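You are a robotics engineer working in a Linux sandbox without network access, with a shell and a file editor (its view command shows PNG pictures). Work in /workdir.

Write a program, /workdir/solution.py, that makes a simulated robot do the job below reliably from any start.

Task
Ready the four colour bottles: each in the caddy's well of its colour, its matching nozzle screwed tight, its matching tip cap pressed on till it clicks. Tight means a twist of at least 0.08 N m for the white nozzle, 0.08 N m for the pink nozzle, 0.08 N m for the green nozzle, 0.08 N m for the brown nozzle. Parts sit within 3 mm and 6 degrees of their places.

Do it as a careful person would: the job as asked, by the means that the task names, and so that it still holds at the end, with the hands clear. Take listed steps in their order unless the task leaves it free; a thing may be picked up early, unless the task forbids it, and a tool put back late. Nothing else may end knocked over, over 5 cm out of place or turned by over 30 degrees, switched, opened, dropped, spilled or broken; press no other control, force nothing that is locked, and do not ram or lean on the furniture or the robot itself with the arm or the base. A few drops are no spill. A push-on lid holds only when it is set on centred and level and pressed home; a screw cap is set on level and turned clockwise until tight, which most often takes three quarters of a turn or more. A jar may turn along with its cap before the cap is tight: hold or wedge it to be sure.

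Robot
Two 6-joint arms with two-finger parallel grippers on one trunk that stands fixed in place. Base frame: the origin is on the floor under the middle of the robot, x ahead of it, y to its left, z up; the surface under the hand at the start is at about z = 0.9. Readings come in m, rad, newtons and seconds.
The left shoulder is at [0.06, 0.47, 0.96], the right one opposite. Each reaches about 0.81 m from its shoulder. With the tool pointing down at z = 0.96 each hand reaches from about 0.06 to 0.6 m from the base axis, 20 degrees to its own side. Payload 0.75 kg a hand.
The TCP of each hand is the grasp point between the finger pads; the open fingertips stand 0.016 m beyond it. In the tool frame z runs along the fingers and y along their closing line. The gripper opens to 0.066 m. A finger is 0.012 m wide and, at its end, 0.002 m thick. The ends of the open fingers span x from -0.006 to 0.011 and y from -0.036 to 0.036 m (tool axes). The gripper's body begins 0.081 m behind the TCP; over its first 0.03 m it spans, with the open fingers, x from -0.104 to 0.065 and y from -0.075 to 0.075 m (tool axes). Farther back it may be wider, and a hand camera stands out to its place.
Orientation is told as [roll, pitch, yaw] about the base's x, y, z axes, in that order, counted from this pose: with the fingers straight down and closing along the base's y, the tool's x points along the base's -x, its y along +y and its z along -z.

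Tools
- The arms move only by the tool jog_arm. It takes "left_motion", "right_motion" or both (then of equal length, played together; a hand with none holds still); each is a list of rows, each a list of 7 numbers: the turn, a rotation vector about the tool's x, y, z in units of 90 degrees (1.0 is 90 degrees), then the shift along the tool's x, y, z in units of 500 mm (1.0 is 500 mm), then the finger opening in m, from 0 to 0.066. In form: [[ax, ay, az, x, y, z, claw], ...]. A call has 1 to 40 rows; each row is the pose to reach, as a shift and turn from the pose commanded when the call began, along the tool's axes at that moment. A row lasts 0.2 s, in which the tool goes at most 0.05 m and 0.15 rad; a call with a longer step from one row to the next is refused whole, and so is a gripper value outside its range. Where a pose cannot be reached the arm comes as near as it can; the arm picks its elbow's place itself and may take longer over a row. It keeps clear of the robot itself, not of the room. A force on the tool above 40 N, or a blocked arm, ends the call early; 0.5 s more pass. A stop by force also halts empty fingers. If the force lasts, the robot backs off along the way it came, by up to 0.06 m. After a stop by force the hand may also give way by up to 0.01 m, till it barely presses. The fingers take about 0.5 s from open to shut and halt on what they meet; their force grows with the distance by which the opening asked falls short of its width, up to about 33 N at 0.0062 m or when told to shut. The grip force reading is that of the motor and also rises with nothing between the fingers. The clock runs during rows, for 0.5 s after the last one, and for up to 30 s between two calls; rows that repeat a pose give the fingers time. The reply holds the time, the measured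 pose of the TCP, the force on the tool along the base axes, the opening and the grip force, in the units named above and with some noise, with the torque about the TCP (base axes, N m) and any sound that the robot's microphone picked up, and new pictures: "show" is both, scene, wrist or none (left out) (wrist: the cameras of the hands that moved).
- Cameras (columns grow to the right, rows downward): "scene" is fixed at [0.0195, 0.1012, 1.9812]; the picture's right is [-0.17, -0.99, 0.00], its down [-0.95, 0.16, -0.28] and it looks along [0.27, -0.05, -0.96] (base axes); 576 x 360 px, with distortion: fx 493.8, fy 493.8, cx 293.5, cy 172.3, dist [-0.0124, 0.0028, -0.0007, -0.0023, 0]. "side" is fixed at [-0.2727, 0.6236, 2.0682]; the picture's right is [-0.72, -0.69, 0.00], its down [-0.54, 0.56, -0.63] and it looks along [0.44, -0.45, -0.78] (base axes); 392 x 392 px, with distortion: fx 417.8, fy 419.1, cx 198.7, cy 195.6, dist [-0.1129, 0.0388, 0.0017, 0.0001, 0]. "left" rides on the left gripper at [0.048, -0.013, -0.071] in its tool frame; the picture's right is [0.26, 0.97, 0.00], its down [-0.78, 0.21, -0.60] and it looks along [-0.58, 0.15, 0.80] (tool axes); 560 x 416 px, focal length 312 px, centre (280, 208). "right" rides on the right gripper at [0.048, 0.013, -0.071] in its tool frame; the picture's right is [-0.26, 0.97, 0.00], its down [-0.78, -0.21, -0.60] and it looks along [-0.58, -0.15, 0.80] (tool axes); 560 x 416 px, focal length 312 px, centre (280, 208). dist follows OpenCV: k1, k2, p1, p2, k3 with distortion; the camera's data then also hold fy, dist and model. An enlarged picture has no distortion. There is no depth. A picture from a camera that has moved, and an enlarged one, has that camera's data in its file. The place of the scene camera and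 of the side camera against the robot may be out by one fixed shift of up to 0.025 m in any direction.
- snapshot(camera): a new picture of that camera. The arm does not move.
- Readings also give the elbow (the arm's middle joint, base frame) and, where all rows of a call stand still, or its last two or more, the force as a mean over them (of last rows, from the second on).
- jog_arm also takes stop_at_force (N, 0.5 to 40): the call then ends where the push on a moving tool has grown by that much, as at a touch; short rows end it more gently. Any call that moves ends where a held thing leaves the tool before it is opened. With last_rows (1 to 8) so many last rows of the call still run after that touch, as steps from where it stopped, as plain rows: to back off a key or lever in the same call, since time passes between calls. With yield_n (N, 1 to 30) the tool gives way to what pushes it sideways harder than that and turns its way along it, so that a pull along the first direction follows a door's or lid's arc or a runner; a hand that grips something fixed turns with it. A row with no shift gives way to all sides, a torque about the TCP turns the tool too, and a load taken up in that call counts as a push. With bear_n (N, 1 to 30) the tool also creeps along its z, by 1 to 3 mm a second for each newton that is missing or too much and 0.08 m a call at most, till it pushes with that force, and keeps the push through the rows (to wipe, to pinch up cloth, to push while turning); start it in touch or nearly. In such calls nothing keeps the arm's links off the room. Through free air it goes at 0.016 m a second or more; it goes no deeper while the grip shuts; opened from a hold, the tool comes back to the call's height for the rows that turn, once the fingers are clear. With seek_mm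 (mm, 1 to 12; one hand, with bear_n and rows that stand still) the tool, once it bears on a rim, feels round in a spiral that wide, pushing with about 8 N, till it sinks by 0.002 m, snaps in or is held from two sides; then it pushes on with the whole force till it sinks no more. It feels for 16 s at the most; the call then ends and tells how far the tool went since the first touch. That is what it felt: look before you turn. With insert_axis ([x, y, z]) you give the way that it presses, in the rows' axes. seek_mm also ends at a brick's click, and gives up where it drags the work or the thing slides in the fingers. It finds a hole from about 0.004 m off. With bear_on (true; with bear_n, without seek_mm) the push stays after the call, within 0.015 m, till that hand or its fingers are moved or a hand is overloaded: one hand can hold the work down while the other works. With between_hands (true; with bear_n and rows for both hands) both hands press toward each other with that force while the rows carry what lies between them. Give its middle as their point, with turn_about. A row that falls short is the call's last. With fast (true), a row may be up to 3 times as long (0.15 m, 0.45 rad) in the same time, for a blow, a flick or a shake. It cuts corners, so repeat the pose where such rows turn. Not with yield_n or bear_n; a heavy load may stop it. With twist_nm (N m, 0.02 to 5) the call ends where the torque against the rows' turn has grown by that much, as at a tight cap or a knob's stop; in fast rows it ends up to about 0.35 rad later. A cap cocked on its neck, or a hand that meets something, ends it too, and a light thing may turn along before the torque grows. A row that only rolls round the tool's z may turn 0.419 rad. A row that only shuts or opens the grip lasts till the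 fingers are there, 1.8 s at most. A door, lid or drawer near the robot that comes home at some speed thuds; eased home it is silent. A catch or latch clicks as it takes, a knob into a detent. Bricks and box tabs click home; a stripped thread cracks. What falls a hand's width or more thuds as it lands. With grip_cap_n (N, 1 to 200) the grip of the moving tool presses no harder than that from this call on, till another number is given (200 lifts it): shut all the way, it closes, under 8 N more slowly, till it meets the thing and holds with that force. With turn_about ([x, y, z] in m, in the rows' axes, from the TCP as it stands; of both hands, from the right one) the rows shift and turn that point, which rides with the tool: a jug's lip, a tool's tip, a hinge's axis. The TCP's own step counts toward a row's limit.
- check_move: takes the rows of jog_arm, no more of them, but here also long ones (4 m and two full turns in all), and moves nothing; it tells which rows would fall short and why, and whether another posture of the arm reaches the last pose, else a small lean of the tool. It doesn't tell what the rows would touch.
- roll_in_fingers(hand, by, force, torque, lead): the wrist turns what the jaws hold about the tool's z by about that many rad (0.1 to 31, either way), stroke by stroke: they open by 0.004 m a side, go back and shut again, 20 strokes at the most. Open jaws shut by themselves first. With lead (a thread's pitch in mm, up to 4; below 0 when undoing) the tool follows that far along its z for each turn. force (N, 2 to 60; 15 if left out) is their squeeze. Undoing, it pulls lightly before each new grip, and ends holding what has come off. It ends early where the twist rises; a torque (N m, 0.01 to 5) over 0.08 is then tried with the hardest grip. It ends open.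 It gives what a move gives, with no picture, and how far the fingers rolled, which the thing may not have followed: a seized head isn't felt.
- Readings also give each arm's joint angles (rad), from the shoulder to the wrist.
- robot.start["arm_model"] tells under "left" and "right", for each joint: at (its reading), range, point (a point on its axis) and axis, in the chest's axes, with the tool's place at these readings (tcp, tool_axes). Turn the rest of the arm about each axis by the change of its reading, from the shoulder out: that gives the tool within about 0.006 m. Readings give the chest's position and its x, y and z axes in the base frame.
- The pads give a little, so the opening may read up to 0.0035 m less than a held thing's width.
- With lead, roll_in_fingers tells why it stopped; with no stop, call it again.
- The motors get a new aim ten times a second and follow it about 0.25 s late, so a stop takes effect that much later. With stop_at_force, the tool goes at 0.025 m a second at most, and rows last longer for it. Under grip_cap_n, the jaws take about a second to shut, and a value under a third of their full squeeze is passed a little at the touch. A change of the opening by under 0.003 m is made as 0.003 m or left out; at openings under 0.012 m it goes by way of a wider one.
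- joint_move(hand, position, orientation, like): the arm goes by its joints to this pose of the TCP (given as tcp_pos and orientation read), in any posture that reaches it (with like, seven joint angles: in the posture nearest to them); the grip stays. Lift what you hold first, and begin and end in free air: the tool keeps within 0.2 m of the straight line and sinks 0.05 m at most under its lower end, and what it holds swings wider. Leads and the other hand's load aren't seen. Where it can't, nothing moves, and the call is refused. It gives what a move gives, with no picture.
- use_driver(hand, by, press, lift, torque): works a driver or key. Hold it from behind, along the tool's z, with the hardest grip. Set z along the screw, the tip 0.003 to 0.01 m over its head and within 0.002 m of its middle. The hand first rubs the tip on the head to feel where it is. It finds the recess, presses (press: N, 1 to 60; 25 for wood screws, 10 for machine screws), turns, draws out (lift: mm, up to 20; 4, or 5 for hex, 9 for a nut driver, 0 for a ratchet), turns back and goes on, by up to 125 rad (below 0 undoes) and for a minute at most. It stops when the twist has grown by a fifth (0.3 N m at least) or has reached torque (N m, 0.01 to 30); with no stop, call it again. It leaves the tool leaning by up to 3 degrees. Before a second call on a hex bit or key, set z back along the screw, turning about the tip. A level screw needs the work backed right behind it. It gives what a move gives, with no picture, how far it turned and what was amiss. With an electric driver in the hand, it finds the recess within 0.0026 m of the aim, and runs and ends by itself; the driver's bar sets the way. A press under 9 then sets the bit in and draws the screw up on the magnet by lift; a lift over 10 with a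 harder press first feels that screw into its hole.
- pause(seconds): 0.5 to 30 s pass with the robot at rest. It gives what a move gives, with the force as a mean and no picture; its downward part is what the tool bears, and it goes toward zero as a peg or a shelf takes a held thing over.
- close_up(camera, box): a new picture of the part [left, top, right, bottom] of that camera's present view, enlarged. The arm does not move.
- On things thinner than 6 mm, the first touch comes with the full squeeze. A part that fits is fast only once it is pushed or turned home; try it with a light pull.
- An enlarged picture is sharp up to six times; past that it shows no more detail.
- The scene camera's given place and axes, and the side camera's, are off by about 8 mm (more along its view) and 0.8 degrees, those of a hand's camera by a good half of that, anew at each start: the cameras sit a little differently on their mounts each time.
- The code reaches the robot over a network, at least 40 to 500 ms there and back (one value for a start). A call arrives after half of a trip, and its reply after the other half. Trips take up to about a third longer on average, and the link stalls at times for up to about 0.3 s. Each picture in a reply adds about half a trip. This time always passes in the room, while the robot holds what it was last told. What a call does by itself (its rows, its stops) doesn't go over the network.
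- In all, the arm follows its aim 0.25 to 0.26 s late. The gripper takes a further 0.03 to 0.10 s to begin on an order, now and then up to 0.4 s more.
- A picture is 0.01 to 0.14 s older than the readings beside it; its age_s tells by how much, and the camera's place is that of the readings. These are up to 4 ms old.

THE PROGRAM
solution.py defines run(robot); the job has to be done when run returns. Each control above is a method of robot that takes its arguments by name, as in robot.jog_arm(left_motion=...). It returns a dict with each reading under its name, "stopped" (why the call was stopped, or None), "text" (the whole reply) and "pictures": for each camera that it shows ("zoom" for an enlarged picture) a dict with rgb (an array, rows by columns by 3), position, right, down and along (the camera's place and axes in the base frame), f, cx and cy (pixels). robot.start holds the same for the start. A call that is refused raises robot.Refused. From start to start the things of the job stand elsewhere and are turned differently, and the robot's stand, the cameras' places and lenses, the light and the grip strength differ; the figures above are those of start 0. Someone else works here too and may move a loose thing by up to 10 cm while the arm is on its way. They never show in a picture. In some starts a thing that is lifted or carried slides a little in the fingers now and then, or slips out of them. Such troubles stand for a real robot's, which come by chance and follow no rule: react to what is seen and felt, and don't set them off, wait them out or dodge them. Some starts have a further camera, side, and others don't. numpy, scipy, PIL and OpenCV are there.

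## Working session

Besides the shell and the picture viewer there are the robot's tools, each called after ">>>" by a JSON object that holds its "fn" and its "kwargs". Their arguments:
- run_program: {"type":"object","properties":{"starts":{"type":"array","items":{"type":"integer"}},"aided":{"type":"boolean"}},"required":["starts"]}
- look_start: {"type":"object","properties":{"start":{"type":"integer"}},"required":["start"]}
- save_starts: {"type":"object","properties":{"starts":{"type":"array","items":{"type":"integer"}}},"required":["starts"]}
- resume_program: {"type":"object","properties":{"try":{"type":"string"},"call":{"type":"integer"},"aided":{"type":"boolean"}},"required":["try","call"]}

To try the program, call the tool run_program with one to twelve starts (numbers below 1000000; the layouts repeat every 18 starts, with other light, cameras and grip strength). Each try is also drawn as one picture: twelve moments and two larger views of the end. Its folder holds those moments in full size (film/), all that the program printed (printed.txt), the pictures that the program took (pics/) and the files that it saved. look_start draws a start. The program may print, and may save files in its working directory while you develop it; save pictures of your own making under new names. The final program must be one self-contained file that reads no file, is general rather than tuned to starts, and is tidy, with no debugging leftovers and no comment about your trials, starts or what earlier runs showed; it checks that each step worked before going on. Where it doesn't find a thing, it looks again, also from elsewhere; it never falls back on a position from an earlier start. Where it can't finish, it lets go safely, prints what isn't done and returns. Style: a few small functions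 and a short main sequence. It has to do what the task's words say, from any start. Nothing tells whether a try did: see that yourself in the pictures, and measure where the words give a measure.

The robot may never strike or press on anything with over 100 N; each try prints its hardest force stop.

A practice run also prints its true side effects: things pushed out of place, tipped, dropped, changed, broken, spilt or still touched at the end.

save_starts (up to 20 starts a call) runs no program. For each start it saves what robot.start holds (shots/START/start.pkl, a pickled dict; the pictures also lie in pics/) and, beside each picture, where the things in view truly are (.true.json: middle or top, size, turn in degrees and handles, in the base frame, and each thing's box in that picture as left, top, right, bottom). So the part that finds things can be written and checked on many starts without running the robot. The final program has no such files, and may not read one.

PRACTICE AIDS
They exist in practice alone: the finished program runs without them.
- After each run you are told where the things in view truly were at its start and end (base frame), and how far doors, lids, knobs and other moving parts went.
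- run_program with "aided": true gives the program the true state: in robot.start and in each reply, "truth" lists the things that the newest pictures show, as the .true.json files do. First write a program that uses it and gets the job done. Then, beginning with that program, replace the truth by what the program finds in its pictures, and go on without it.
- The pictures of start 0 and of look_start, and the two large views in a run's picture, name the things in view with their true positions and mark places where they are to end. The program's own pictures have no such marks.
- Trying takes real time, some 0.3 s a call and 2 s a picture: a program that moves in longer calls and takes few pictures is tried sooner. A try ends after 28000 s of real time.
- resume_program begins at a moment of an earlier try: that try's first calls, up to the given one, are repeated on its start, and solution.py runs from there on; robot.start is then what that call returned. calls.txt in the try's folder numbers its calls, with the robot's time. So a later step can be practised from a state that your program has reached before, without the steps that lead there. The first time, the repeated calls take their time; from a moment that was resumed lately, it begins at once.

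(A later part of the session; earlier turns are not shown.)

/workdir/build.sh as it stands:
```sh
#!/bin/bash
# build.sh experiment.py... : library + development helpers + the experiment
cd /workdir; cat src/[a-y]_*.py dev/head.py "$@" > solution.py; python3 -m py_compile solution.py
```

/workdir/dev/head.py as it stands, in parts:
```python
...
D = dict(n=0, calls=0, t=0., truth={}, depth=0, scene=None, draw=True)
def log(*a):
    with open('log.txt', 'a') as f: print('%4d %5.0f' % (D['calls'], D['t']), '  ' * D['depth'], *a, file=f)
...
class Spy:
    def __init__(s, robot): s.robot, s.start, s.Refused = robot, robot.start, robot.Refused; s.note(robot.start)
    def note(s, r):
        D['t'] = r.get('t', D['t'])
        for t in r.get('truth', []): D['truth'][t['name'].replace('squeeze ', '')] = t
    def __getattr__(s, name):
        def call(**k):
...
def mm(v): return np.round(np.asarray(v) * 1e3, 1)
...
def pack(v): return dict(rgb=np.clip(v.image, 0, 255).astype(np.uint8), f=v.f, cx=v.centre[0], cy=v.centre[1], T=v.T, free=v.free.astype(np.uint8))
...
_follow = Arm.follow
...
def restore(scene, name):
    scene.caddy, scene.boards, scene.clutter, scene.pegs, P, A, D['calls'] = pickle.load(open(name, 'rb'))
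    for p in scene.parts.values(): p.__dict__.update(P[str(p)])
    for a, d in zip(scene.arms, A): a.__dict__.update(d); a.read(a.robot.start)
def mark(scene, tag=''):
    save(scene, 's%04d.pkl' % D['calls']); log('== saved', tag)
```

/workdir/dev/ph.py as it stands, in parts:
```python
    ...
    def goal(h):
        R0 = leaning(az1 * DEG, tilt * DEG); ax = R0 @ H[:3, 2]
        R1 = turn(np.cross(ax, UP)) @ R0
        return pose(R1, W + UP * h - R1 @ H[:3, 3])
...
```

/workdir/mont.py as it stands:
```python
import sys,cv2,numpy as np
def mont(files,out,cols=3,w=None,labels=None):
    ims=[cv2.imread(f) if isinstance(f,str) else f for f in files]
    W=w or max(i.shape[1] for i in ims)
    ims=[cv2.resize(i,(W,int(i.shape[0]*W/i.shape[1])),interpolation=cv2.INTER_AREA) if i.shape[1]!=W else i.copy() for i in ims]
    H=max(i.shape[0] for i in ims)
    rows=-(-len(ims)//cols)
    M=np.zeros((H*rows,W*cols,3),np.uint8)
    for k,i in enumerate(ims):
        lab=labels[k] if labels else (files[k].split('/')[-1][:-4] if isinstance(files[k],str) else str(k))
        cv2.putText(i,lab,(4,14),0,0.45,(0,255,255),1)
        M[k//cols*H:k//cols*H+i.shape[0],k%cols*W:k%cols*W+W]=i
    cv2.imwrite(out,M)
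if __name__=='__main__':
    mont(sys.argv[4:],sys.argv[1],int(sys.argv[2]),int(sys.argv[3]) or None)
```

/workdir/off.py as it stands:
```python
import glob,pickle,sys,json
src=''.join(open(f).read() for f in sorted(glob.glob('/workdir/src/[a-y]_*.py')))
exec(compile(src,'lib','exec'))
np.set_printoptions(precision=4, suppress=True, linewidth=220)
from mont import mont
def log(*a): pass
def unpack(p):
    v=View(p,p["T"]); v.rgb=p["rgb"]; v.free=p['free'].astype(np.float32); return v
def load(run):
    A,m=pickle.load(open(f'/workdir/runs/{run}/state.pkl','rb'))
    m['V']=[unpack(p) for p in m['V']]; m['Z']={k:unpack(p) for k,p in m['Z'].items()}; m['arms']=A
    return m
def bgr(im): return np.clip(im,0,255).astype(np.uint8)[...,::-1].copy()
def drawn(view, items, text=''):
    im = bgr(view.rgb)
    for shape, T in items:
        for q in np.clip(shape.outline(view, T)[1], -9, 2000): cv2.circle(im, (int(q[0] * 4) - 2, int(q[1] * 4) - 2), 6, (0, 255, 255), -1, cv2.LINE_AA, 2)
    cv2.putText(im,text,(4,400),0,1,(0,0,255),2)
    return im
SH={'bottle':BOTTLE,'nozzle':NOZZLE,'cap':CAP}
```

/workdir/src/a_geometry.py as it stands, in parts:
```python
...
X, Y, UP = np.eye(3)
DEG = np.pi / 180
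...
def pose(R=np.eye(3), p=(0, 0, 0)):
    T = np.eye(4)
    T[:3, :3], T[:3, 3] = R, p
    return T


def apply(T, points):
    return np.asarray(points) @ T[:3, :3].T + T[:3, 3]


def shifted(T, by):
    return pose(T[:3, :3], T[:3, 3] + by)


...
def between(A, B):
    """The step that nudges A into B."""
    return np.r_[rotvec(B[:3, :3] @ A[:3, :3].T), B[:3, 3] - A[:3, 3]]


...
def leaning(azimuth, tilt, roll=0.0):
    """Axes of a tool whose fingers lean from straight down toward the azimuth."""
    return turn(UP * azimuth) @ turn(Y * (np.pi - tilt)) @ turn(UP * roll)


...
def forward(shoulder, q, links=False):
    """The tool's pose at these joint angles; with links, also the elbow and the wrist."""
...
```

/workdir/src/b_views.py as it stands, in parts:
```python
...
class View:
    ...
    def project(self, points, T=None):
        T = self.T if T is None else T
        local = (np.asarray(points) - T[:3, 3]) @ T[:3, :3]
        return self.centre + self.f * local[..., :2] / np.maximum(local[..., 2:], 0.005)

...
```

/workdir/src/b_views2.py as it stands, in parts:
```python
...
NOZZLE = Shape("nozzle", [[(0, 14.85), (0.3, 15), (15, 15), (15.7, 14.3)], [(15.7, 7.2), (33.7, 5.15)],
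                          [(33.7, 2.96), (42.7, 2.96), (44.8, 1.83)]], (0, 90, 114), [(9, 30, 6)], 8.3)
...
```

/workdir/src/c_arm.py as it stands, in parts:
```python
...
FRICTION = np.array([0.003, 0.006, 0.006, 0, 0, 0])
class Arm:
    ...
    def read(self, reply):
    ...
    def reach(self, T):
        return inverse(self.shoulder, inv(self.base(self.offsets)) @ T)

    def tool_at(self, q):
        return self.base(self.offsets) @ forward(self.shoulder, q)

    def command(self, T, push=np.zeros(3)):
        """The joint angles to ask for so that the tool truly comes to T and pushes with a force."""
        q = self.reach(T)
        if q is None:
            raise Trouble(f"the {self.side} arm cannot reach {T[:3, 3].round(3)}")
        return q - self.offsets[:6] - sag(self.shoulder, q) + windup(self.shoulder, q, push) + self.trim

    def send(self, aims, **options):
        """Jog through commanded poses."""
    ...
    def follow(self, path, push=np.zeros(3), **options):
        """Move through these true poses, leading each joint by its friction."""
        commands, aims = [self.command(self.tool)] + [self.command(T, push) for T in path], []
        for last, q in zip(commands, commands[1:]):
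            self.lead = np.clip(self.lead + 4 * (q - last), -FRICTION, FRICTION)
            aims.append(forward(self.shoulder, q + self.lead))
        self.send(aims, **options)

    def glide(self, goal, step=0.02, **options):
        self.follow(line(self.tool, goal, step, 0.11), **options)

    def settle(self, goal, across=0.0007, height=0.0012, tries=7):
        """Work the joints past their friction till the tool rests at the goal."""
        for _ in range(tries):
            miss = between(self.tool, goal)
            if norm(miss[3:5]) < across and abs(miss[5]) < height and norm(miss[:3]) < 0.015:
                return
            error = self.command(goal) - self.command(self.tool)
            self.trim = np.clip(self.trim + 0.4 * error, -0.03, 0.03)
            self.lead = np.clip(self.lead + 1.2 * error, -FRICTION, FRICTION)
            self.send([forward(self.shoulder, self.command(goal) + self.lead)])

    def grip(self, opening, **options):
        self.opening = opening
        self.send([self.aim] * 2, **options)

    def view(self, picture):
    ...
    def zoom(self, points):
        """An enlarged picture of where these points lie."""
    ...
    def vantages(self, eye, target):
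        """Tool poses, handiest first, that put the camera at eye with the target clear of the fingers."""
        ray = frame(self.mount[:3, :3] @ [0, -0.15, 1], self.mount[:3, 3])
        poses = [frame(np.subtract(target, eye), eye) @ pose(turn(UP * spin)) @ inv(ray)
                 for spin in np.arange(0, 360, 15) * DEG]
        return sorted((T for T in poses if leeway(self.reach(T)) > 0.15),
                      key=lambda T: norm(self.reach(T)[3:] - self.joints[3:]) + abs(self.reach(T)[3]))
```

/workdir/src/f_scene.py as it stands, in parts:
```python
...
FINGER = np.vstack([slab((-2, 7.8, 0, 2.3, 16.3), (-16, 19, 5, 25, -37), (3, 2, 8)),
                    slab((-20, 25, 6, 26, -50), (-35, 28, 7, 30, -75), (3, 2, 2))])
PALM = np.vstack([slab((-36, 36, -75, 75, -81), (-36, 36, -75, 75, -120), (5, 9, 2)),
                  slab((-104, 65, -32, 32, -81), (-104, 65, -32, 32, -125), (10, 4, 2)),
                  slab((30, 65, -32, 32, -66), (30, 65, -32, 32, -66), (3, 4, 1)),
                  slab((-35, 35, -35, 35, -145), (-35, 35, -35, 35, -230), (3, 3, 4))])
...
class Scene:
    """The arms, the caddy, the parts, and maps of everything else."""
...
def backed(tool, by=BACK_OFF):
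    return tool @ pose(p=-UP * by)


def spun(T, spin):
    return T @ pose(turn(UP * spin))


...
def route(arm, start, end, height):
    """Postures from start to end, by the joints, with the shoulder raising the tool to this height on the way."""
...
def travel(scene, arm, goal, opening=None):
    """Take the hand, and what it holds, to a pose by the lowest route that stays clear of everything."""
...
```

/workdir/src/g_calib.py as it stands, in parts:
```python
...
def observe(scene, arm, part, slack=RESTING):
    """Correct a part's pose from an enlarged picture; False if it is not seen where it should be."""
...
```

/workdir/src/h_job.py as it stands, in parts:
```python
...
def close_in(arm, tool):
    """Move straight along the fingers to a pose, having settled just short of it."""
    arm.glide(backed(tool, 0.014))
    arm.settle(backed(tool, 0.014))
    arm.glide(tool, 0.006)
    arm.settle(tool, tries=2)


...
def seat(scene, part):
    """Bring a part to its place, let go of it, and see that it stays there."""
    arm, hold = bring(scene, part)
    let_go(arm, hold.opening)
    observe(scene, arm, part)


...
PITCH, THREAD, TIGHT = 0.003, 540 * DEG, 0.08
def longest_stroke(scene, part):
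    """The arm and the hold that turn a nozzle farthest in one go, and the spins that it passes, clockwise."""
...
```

```bash
cd /workdir; cat runs/029_start0/log.txt; python3 - <<'E'
import pickle,numpy as np
np.set_printoptions(precision=1,suppress=True,linewidth=200,sign='+')
R=pickle.load(open('/workdir/runs/029_start0/R.pkl','rb'))
last=None
for tag,c,q,e in R:
    if tag[0] in 'AC' and tag[1] in (1,2) and last is not None and tag[2]!='travel':
        print(tag,'dcmd',(c-last[0])[:5]*1e3 if tag[2][0]=='s' else '', 'dq',(q-last[1])[:5]*1e3 if tag[2][0]=='s' else '','q-c',(q-c)[:5]*1e3,'err',e[:5]*1e3)
    last=c,q
E
```

```text
 180   352  A [1.9  1.7  0.43 0.7  0.85 1.18 0.65 0.94] [7.  3.  0.7 1.1 1.6 3.2 1.7 2. ]
 256   454  B [2.8  1.7  0.42 0.59 0.89 1.12 0.54 0.62] [5.  3.  0.7 1.1 1.8 3.2 1.  1.5]
 326   573  C [3.4  0.5  0.44 0.66 0.63 1.43 0.5  0.64] [7.  1.  0.7 1.7 1.1 3.4 0.6 1.1]
('A', 1, 'g1') dcmd  dq  q-c [ -2.6 -10.7  -4.7  -5.2  -0.8] err [ +6.2 +27.3  +2.4  +7.1 -31.3]
('A', 1, 's1') dcmd [-0.  -2.2 +1.8 +2.8 -1.4] dq [+0. +1. +0. +4. +0.] q-c [-2.6 -7.5 -6.4 -4.  +0.6] err [-0.4 -3.  +4.6 +4.4 -3.9]
('A', 1, 'g2') dcmd  dq  q-c [ -2.7 -11.3  -4.4  -2.1  +2.5] err [+0.6 +0.4 +0.7 +5.  -2.9]
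('A', 1, 's2') dcmd [+0.3 +0.2 +0.3 +2.  -1.2] dq [+0. +3. +0. +0. -1.] q-c [-3.  -8.5 -4.7 -4.1 +2.6] err [+1.1 -3.1 +1.8 +2.3 -4.9]
('A', 1, 's2') dcmd [+0.4 -4.9 +0.7 +0.9 -1.9] dq [+3. +0. +0. +0. -6.] q-c [-0.4 -3.6 -5.4 -5.  -1.4] err [-2.7 -2.9 +1.4 +1.3 +2.5]
('A', 1, 's2') dcmd [-4.3 -4.6 +0.6 +0.5 +1. ] dq [+0. +0. +2. +1. +2.] q-c [+3.9 +1.  -3.9 -4.5 -0.4] err [-3.8 -3.1 +1.5 +2.3 -0.7]
('A', 2, 'g1') dcmd  dq  q-c [ -2.3  -6.9 -10.1  +0.4  +3.3] err [ +2.   +8.8 +38.8  -3.6 -44.3]
('A', 2, 's1') dcmd [+0.3 -1.3 +3.  -1.4 -1.3] dq [+0. +0. +8. +0. -5.] q-c [-2.6 -5.6 -5.1 +1.8 -0.5] err [+0.8 -1.3 -1.5 -4.3 +0.6]
('A', 2, 'g2') dcmd  dq  q-c [ -3.7 -11.4  -4.5  +3.9  +0.7] err [+1.9 +3.6 -2.2 -4.5 +0.6]
('C', 1, 'g1') dcmd  dq  q-c [ -3.4 -12.4  -4.8  +0.5  +4.3] err [ +9.  +28.6  -2.4  -2.4 -31.8]
('C', 1, 's1') dcmd [+1.1 +0.  -0.  -1.  -1.6] dq [+0. +1. +0. +0. +0.] q-c [ -4.5 -11.5  -4.8  +1.4  +5.9] err [+1.5 -2.5 -0.1 +1.1 -2.4]
('C', 1, 's1') dcmd [ +0.6 -12.   +0.   +0.5  -0.9] dq [+0. +0. +2. +0. -7.] q-c [-5.2 +0.5 -2.8 +1.  -0.1] err [+0.2 -2.8 -1.4 +1.1 +5.5]
('C', 1, 's1') dcmd [ +0.   -1.1 -12.   +0.5  +2.2] dq [+3. +0. +0. -5. +2.] q-c [-2.2 +1.7 +9.2 -4.5 -0.3] err [-1.8 -3.1 +0.4 +4.6 +0.1]
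('C', 1, 's1') dcmd [-6.  -1.3 -0.  +1.8 -0. ] dq [+0. +0. -6. +0. +7.] q-c [+3.8 +2.9 +3.2 -6.3 +6.7] err [-2.  -3.  +5.9 +4.3 -5.8]
('C', 1, 'g2') dcmd  dq  q-c [ -4.3 -10.2  -6.8  -1.4  +3.5] err [+0.9 +0.1 +1.9 +0.6 -0.3]
('C', 2, 'g1') dcmd  dq  q-c [ -2.5 -11.   -5.9  +2.5  +3.2] err [ +1.5  +9.9 +33.3  -2.4 -44.1]
('C', 2, 'g2') dcmd  dq  q-c [ -4.3 -10.8  -9.3  +2.5  +4.4] err [-0.7 -0.5 +4.2 -1.1 -3.2]
```

```bash
cd /workdir && python3 - <<'E'
p='src/c_arm.py'; s=open(p).read()
a=s.index('    def settle'); b=s.index('    def grip')
s=s[:a]+'''    def settle(self, goal, across=0.0007, height=0.0012, tries=7):
        """Work the joints past their friction till the tool rests at the goal."""
        trim = self.trim
        for _ in range(tries):
            miss = between(self.tool, goal)
            if norm(miss[3:5]) < across and abs(miss[5]) < height and norm(miss[:3]) < 0.015:
                return
            error = self.command(goal) - self.command(self.tool)
            off, turning = abs(error) > 0.001, np.sign(error) * self.lead < FRICTION / 2
            self.trim = self.trim + 0.7 * np.clip(error, -0.01, 0.01) * off * ~turning
            self.lead = np.where(off, np.sign(error) * FRICTION, self.lead)
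            self.send([forward(self.shoulder, self.command(goal) + self.lead)])
        self.trim = (trim + self.trim) / 2

'''+s[b:]
open(p,'w').write(s)
E
cat > dev/x2.py <<'E'
def run(robot):
    scene = Scene(Spy(robot)); restore(scene, '/workdir/runs/028_start0/s0213.pkl')
    part = scene.parts[NOZZLE, 'brown']; seat(scene, part); mark(scene)
    arm, hold, spins = longest_stroke(scene, part); spins = spins[0] - np.arange(10) * 7.9 * DEG
    travel(scene, arm, backed(spun(part.T, spins[0]) @ inv(hold.H)), hold.opening)
    observe(scene, arm, part)
    start, turned = pose(p=part.T[:3, 3] + UP * .002), 0
    close_in(arm, spun(start, spins[0]) @ inv(hold.H))
    def rel():
        n, b = D['truth']['brown nozzle'], D['truth']['brown bottle']
        return n['yaw'], b['yaw'], (b['yaw'] - n['yaw']) % 360, n['centre'], D['truth'].get('colour caddy', {}).get('centre')
    log(rel())
    for f, s in [(5, 0)] * 3 + [(14, 3)] * 3 + [(5, 0)] * 3 + [(8, 0), (11, 0), (14, 0), (14, 3), (17, 3), (17, 5), (17, 7), (17, 10)]:
        push = -UP * f + scene.caddy[:3, 0] * s
        sinks = [min(turned + spins[0] - spin, THREAD) * PITCH / (2 * np.pi) for spin in spins]
        tools = [spun(shifted(start, -UP * sink), spin) @ inv(hold.H) for spin, sink in zip(spins, sinks)]
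        arm.settle(tools[0], 0.001, tries=4)
        arm.grip(0)
        _follow(arm, tools[:1] * 2 + tools + tools[-1:] * 2, push); F, M = arm.force, arm.torque; off = between(tools[-1], arm.tool)
        turned += spins[0] - spins[-1]
        arm.follow(tools[-1:] * 2)
        arm.grip(hold.opening, show='wrist')
        log(f, s, round(turned / DEG), F, M, mm(off), rel())
        arm.follow([pose(T[:3, :3], T[:3, 3] + UP * (sink - sinks[-1])) for T, sink in zip(tools, sinks)][::-1])
E
./build.sh dev/x2.py
```

```text
(no output)
```

>>> {"fn": "resume_program", "kwargs": {"try": "028_start0", "call": 213, "aided": true}}

```text
start 0: the program crashed; ended at 427 s after 4 calls; force stops 0; side effects: none; picture: runs/030_start0/film.png
truly, at the start (base frame, m): colour caddy middle [0.389, -0.008, 0.921], turned -96.0 degrees; white squeeze bottle middle [0.4, 0.24, 0.967], turned -100.0 degrees; pink squeeze bottle middle [0.31, 0.24, 0.967], turned -92.0 degrees; green squeeze bottle middle [0.33, 0.321, 0.967], turned -7.0 degrees; brown squeeze bottle middle [0.4, 0.33, 0.967], turned -76.0 degrees; white nozzle middle [0.395, -0.31, 0.93], turned -90.0 degrees; pink nozzle middle [0.247, -0.298, 0.911], turned -168.0 degrees; green nozzle middle [0.324, -0.461, 0.915], turned 114.0 degrees; brown nozzle middle [0.387, -0.26, 0.93], turned -90.0 degrees; white tip cap middle [0.343, -0.282, 0.914], turned -55.0 degrees; pink tip cap middle [0.265, -0.093, 0.906], turned 117.0 degrees; green tip cap middle [0.478, -0.271, 0.906], turned 74.0 degrees; brown tip cap middle [0.315, -0.31, 0.917], turned -90.0 degrees; nozzle board middle [0.355, -0.285, 0.907], turned -90.0 degrees; digital scale tare button middle [0.544, 0.48, 0.919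], slid to -0.0 (shut 0.0, open 0.002); bottle board middle [0.355, 0.285, 0.904], turned -90.0 degrees
truly, at the end (base frame, m): colour caddy middle [0.389, -0.008, 0.921], turned -96.0 degrees; white squeeze bottle middle [0.406, 0.093, 0.971], turned -116.0 degrees; pink squeeze bottle middle [0.399, 0.026, 0.971], turned -94.0 degrees; green squeeze bottle middle [0.393, -0.042, 0.971], turned -42.0 degrees; brown squeeze bottle middle [0.385, -0.109, 0.971], turned -53.0 degrees; white nozzle middle [0.395, -0.31, 0.93], turned -90.0 degrees; pink nozzle middle [0.247, -0.298, 0.911], turned -168.0 degrees; green nozzle middle [0.324, -0.461, 0.915], turned 114.0 degrees; brown nozzle middle [0.387, -0.26, 0.93], turned -90.0 degrees; white tip cap middle [0.343, -0.282, 0.914], turned -55.0 degrees; pink tip cap middle [0.265, -0.093, 0.906], turned 117.0 degrees; green tip cap middle [0.478, -0.271, 0.906], turned 74.0 degrees; brown tip cap middle [0.315, -0.31, 0.917], turned -90.0 degrees; nozzle board middle [0.355, -0.285, 0.907], turned -90.0 degrees; titanium dioxide bottle middle [0.554, -0.532, 0.975], turned -70.0 degrees; nozzle cap middle [0.554, -0.532, 1.061], turned -70.0 degrees
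truly, parts that move: digital scale tare button slides from 0 (shut) to 2 (open) mm: -0 at the start, -0 to -0 on the way, -0 at the end
Traceback (most recent call last):
  File "solution.py", line 1431, in run
    part = scene.parts[NOZZLE, 'brown']; seat(scene, part); mark(scene)
                                         ~~~~^^^^^^^^^^^^^
  File "solution.py", line 1273, in seat
    arm, hold = bring(scene, part)
                ~~~~~^^^^^^^^^^^^^
  File "solution.py", line 1263, in bring
    pick(scene, arm, part, hold)
    ~~~~^^^^^^^^^^^^^^^^^^^^^^^^
  File "solution.py", line 1197, in pick
    if not observe(scene, arm, part):
           ~~~~~~~^^^^^^^^^^^^^^^^^^
  File "solution.py", line 1389, in g
    try: r = f(*a, **k)
             ~^^^^^^^^^
  File "solution.py", line 1154, in observe
    view = scene.mask(arm.zoom(apply(part.T, part.shape.points)), part)
                      ~~~~~~~~^^^^^^^^^^^^^^^^^^^^^^^^^^^^^^^^^^
  File "solution.py", line 651, in zoom
    lens = self.robot.start["pictures"][self.side]
           ~~~~~~~~~~~~~~~~~~~~~~~~~~~~^^^^^^^^^^^
KeyError: 'right'
```

```bash
cd /workdir && python3 - <<'E'
p='dev/head.py'; s=open(p).read()
s=s.replace("    def __init__(s, robot): s.robot, s.start, s.Refused = robot, robot.start, robot.Refused; s.note(robot.start)\n","""    def __init__(s, robot):
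        s.robot, s.start, s.Refused = robot, dict(robot.start), robot.Refused; s.note(robot.start); D['extra'] = 0
        if 'left' not in robot.start.get('pictures', {}) or 'right' not in robot.start['pictures']:
            s.start['pictures'] = {side: robot.snapshot(camera=side)['pictures'][side] for side in ('left', 'right')}; D['extra'] = 2
""")
s=s.replace("    for p in scene.parts.values(): p.__dict__.update(P[str(p)])\n","    D['calls'] += D['extra']\n    for p in scene.parts.values(): p.__dict__.update(P[str(p)])\n")
open(p,'w').write(s)
E
./build.sh dev/x2.py
```

```text
(no output)
```

>>> {"fn": "resume_program", "kwargs": {"try": "028_start0", "call": 213, "aided": true}}

```text
start 0: the program ran to its end; ended at 674 s after 149 calls; force stops 0; side effects: none; picture: runs/031_start0/film.png
truly, at the start (base frame, m): colour caddy middle [0.389, -0.008, 0.921], turned -96.0 degrees; white squeeze bottle middle [0.4, 0.24, 0.967], turned -100.0 degrees; pink squeeze bottle middle [0.31, 0.24, 0.967], turned -92.0 degrees; green squeeze bottle middle [0.33, 0.321, 0.967], turned -7.0 degrees; brown squeeze bottle middle [0.4, 0.33, 0.967], turned -76.0 degrees; white nozzle middle [0.395, -0.31, 0.93], turned -90.0 degrees; pink nozzle middle [0.247, -0.298, 0.911], turned -168.0 degrees; green nozzle middle [0.324, -0.461, 0.915], turned 114.0 degrees; brown nozzle middle [0.387, -0.26, 0.93], turned -90.0 degrees; white tip cap middle [0.343, -0.282, 0.914], turned -55.0 degrees; pink tip cap middle [0.265, -0.093, 0.906], turned 117.0 degrees; green tip cap middle [0.478, -0.271, 0.906], turned 74.0 degrees; brown tip cap middle [0.315, -0.31, 0.917], turned -90.0 degrees; nozzle board middle [0.355, -0.285, 0.907], turned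 -90.0 degrees; digital scale tare button middle [0.544, 0.48, 0.919], slid to -0.0 (shut 0.0, open 0.002); bottle board middle [0.355, 0.285, 0.904], turned -90.0 degrees
truly, at the end (base frame, m): colour caddy middle [0.389, -0.008, 0.921], turned -96.0 degrees; white squeeze bottle middle [0.406, 0.093, 0.971], turned -116.0 degrees; pink squeeze bottle middle [0.399, 0.025, 0.971], turned -94.0 degrees; green squeeze bottle middle [0.393, -0.042, 0.971], turned -42.0 degrees; brown squeeze bottle middle [0.386, -0.11, 0.971], turned 18.0 degrees; white nozzle middle [0.395, -0.31, 0.93], turned -90.0 degrees; pink nozzle middle [0.247, -0.298, 0.911], turned -168.0 degrees; green nozzle middle [0.324, -0.461, 0.915], turned 114.0 degrees; brown nozzle middle [0.386, -0.11, 1.041], turned 66.0 degrees; white tip cap middle [0.342, -0.283, 0.914], turned -137.0 degrees; pink tip cap middle [0.265, -0.093, 0.906], turned 117.0 degrees; brown tip cap middle [0.315, -0.31, 0.917], turned -90.0 degrees; nozzle board middle [0.355, -0.285, 0.907], turned -90.0 degrees; colour bottle leaflet middle [0.585, 0.013, 1.033], turned -89.0 degrees; bottle board middle [0.355, 0.285, 0.904], turned -90.0 degrees; digital scale tare button middle [0.544, 0.48, 0.919], slid to -0.0 (shut 0.0, open 0.002)
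truly, parts that move: digital scale tare button slides from 0 (shut) to 2 (open) mm: -0 at the start, -0 to -0 on the way, -0 at the end
```

```bash
cd /workdir; cut -c1-220 runs/031_start0/log.txt | tail -22
```

```text
 247   463  == saved 
 247   463  stroke right lean 0 180
 249   468  observe brown nozzle share 1.00 moved [-0.7  0.1 -0.2] 0.1deg est-truth [ 3.2 -2.9  0.4] z1.0450 tilt 0/0
 253   473  closed in [-0.2  0.4  0.5] right p [ 389.2 -109.9 1044.8] F [4.2 5.6 0.8] M [-0.04 -0.02  0.04] w 42.8
 253   473  (175.0, -53.0, 132.0, [0.385, -0.11, 1.045], [0.389, -0.008, 0.921])
 257   480  5 0 71 [2.  2.8 2.9] [ 0.21 -0.08  0.03] [ 4.8 -3.3  2.3 -0.2  0.2  0.4] (104.0, -76.0, 180.0, [0.385, -0.111, 1.045], [0.389, -0.008, 0.921])
 266   495  5 0 142 [3.  3.7 3.6] [ 0.23 -0.11  0.07] [-0.1  2.   3.7 -0.   0.3 -2.1] (31.0, -81.0, 248.0, [0.382, -0.105, 1.046], [0.389, -0.008, 0.921])
 272   507  5 0 213 [2.9 2.2 3.9] [ 0.22 -0.17  0.05] [-0.4 -2.8 11.6 -0.5  0.2  0.8] (-25.0, -69.0, 316.0, [0.385, -0.111, 1.044], [0.389, -0.008, 0.921])
 280   520  14 3 284 [ 2.6  6.  15. ] [0.22 0.06 0.06] [ 2.7  6.2 10.6  0.7 -1.3 -0.3] (-96.0, -71.0, 25.0, [0.385, -0.111, 1.043], [0.389, -0.008, 0.921])
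 285   530  14 3 356 [ 1.9  5.4 14.5] [ 0.32 -0.04  0.03] [ 1.8  4.1  8.4  1.2 -1.3 -0.7] (-167.0, -71.0, 96.0, [0.385, -0.111, 1.043], [0.389, -0.008, 0.921])
 290   540  14 3 427 [ 4.2  7.6 14.3] [0.32 0.02 0.01] [ 2.8  2.   7.5  1.2 -1.1 -0.5] (123.0, -71.0, 166.0, [0.386, -0.11, 1.042], [0.389, -0.008, 0.921])
 295   550  5 0 498 [2.8 2.8 5.9] [ 0.21 -0.14  0.06] [ 3.9 -1.  12.7 -0.2  1.1 -0.3] (51.0, -74.0, 235.0, [0.385, -0.111, 1.041], [0.389, -0.008, 0.921])
 301   562  5 0 569 [2.6 3.4 7.6] [ 0.23 -0.16  0.11] [-0.2 -4.9 15.7  0.4  1.1 -0.1] (-19.0, -86.0, 293.0, [0.385, -0.11, 1.041], [0.389, -0.008, 0.921])
 306   573  5 0 640 [3.3 2.7 6.6] [ 0.16 -0.05  0.04] [-0.3 -2.9 16.8  0.7  0.2 -0.5] (-89.0, -153.0, 296.0, [0.385, -0.111, 1.041], [0.389, -0.008, 0.921])
 312   584  8 0 711 [2.2 1.8 8.5] [0.2  0.01 0.08] [-0.4 -0.9 17.7  0.7  0.1 -0.9] (-160.0, 139.0, 299.0, [0.385, -0.111, 1.041], [0.389, -0.008, 0.921])
 321   598  11 0 782 [2.6 1.6 7.8] [ 0.   -0.06  0.06] [-0.3 -6.   9.9  2.  -1.2 -0.9] (130.0, 70.0, 300.0, [0.385, -0.111, 1.041], [0.389, -0.008, 0.921])
 330   612  14 0 853 [ 1.3  0.6 11.5] [ 0.26 -0.08  0.12] [ 2.  -3.2  5.8  1.8  0.1 -1.5] (59.0, 5.0, 306.0, [0.385, -0.11, 1.041], [0.389, -0.008, 0.921])
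 337   624  14 3 924 [ 1.7  3.6 13.5] [0.36 0.1  0.1 ] [ 2.1  2.9  5.6  0.8 -0.9 -0.8] (-12.0, -62.0, 310.0, [0.385, -0.111, 1.041], [0.389, -0.008, 0.921])
 342   635  17 3 995 [ 0.9  4.1 13.4] [ 0.34 -0.16  0.11] [ 3.8  2.  10.7  1.  -1.4 -0.2] (-82.0, -130.0, 312.0, [0.385, -0.111, 1.041], [0.389, -0.008, 0.921])
 347   646  17 5 1066 [ 2.9  8.7 17.1] [0.28 0.09 0.08] [ 3.   6.   7.6  0.9 -1.7  0.2] (-153.0, 159.0, 312.0, [0.386, -0.111, 1.041], [0.389, -0.008, 0.921])
 356   660  17 7 1138 [ 0.9  8.4 15.9] [0.33 0.13 0.1 ] [ 3.   8.9  3.7  1.3 -3.3 -1.1] (136.0, 88.0, 312.0, [0.386, -0.11, 1.041], [0.389, -0.008, 0.921])
 361   671  17 10 1209 [-3.5  6.7 13.5] [0.52 0.03 0.14] [-1.5 19.1 -6.4  2.6 -7.3 -0.9] (66.0, 18.0, 312.0, [0.386, -0.11, 1.041], [0.389, -0.008, 0.921])
```

```bash
cd /workdir && cat > dev/x3.py <<'E'
def run(robot):
    scene = Scene(Spy(robot)); restore(scene, '/workdir/runs/028_start0/s0113.pkl')
    R, L = scene.arms; out = []
    P = np.array([.28, .13, 1.13])
    L.follow([L.tool_at(q) for q in route(L, L.posture, L.reach(pose(leaning(0, 0), P)), 1.2)])
    T = R.vantages(np.array([.28, -.2, 1.2]), P + UP * .09)[0]
    R.follow([R.tool_at(q) for q in route(R, R.posture, R.reach(T), 1.2)])
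    for roll, w in ((0, .066), (0, .02), (-90, .066), (-90, .02), (90, .02), (-45, .02)):
        L.opening = w; L.glide(pose(leaning(0, 0, roll * DEG), P)); L.glide(pose(leaning(0, 0, roll * DEG), P))
        v = R.zoom(P + UP * .08 + np.r_[np.eye(3), -np.eye(3)] * .115); out.append((pack(v), L.tool, L.width))
    pickle.dump(out, open('hand.pkl', 'wb'))
E
./build.sh dev/x3.py; cat > dev/an17.py <<'E'
import sys; sys.path.insert(0,'/workdir')
from off import *
ims=[]
for p,T,w in pickle.load(open(sys.argv[1],'rb')):
    v=unpack(p); im=bgr((v.rgb/255.)**.55*255); im=cv2.resize(im,None,fx=1.5,fy=1.5)
    hand=np.vstack([FINGER+Y*w/2,(FINGER+Y*w/2)*[1,-1,1],PALM])
    for q in v.project(apply(T,hand)): cv2.circle(im,(int(q[0]*1.5),int(q[1]*1.5)),1,(0,255,255),-1)
    if v.T[2,1]>0: im=im[::-1,::-1].copy()
    ims.append(im)
mont(ims,'v/m.png',3,640)
E
```

```text
(no output)
```

>>> {"fn": "resume_program", "kwargs": {"try": "028_start0", "call": 113, "aided": true}}

```text
start 0: the program ran to its end; ended at 315 s after 28 calls; force stops 0; side effects: none; picture: runs/032_start0/film.png
truly, at the start (base frame, m): colour caddy middle [0.389, -0.008, 0.921], turned -96.0 degrees; white squeeze bottle middle [0.4, 0.24, 0.967], turned -100.0 degrees; pink squeeze bottle middle [0.31, 0.24, 0.967], turned -92.0 degrees; green squeeze bottle middle [0.33, 0.321, 0.967], turned -7.0 degrees; brown squeeze bottle middle [0.4, 0.33, 0.967], turned -76.0 degrees; white nozzle middle [0.395, -0.31, 0.93], turned -90.0 degrees; pink nozzle middle [0.247, -0.298, 0.911], turned -168.0 degrees; green nozzle middle [0.324, -0.461, 0.915], turned 114.0 degrees; brown nozzle middle [0.387, -0.26, 0.93], turned -90.0 degrees; white tip cap middle [0.343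, -0.282, 0.914], turned -55.0 degrees; pink tip cap middle [0.265, -0.093, 0.906], turned 117.0 degrees; green tip cap middle [0.478, -0.271, 0.906], turned 74.0 degrees; brown tip cap middle [0.315, -0.31, 0.917], turned -90.0 degrees; nozzle board middle [0.355, -0.285, 0.907], turned -90.0 degrees; digital scale tare button middle [0.544, 0.48, 0.919], slid to -0.0 (shut 0.0, open 0.002); bottle board middle [0.355, 0.285, 0.904], turned -90.0 degrees
truly, at the end (base frame, m): colour caddy middle [0.389, -0.008, 0.921], turned -96.0 degrees; white squeeze bottle middle [0.4, 0.24, 0.967], turned -100.0 degrees; pink squeeze bottle middle [0.31, 0.24, 0.967], turned -92.0 degrees; green squeeze bottle middle [0.33, 0.321, 0.967], turned -7.0 degrees; brown squeeze bottle middle [0.4, 0.33, 0.967], turned -76.0 degrees; white nozzle middle [0.395, -0.31, 0.93], turned -90.0 degrees; pink nozzle middle [0.247, -0.298, 0.911], turned -168.0 degrees; green nozzle middle [0.324, -0.461, 0.915], turned 114.0 degrees; brown nozzle middle [0.387, -0.26, 0.93], turned -90.0 degrees; pink tip cap middle [0.265, -0.093, 0.906], turned 117.0 degrees; bottle board middle [0.355, 0.285, 0.904], turned -90.0 degrees; colour bottle leaflet middle [0.585, 0.013, 1.033], turned -89.0 degrees; nozzle board middle [0.355, -0.285, 0.907], turned -90.0 degrees
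truly, parts that move: digital scale tare button slides from 0 (shut) to 2 (open) mm: -0 at the start, -0 to -0 on the way, -0 at the end
```

```bash
cd /workdir && python3 dev/an17.py runs/032_start0/hand.pkl
```

```text
(no output)
```

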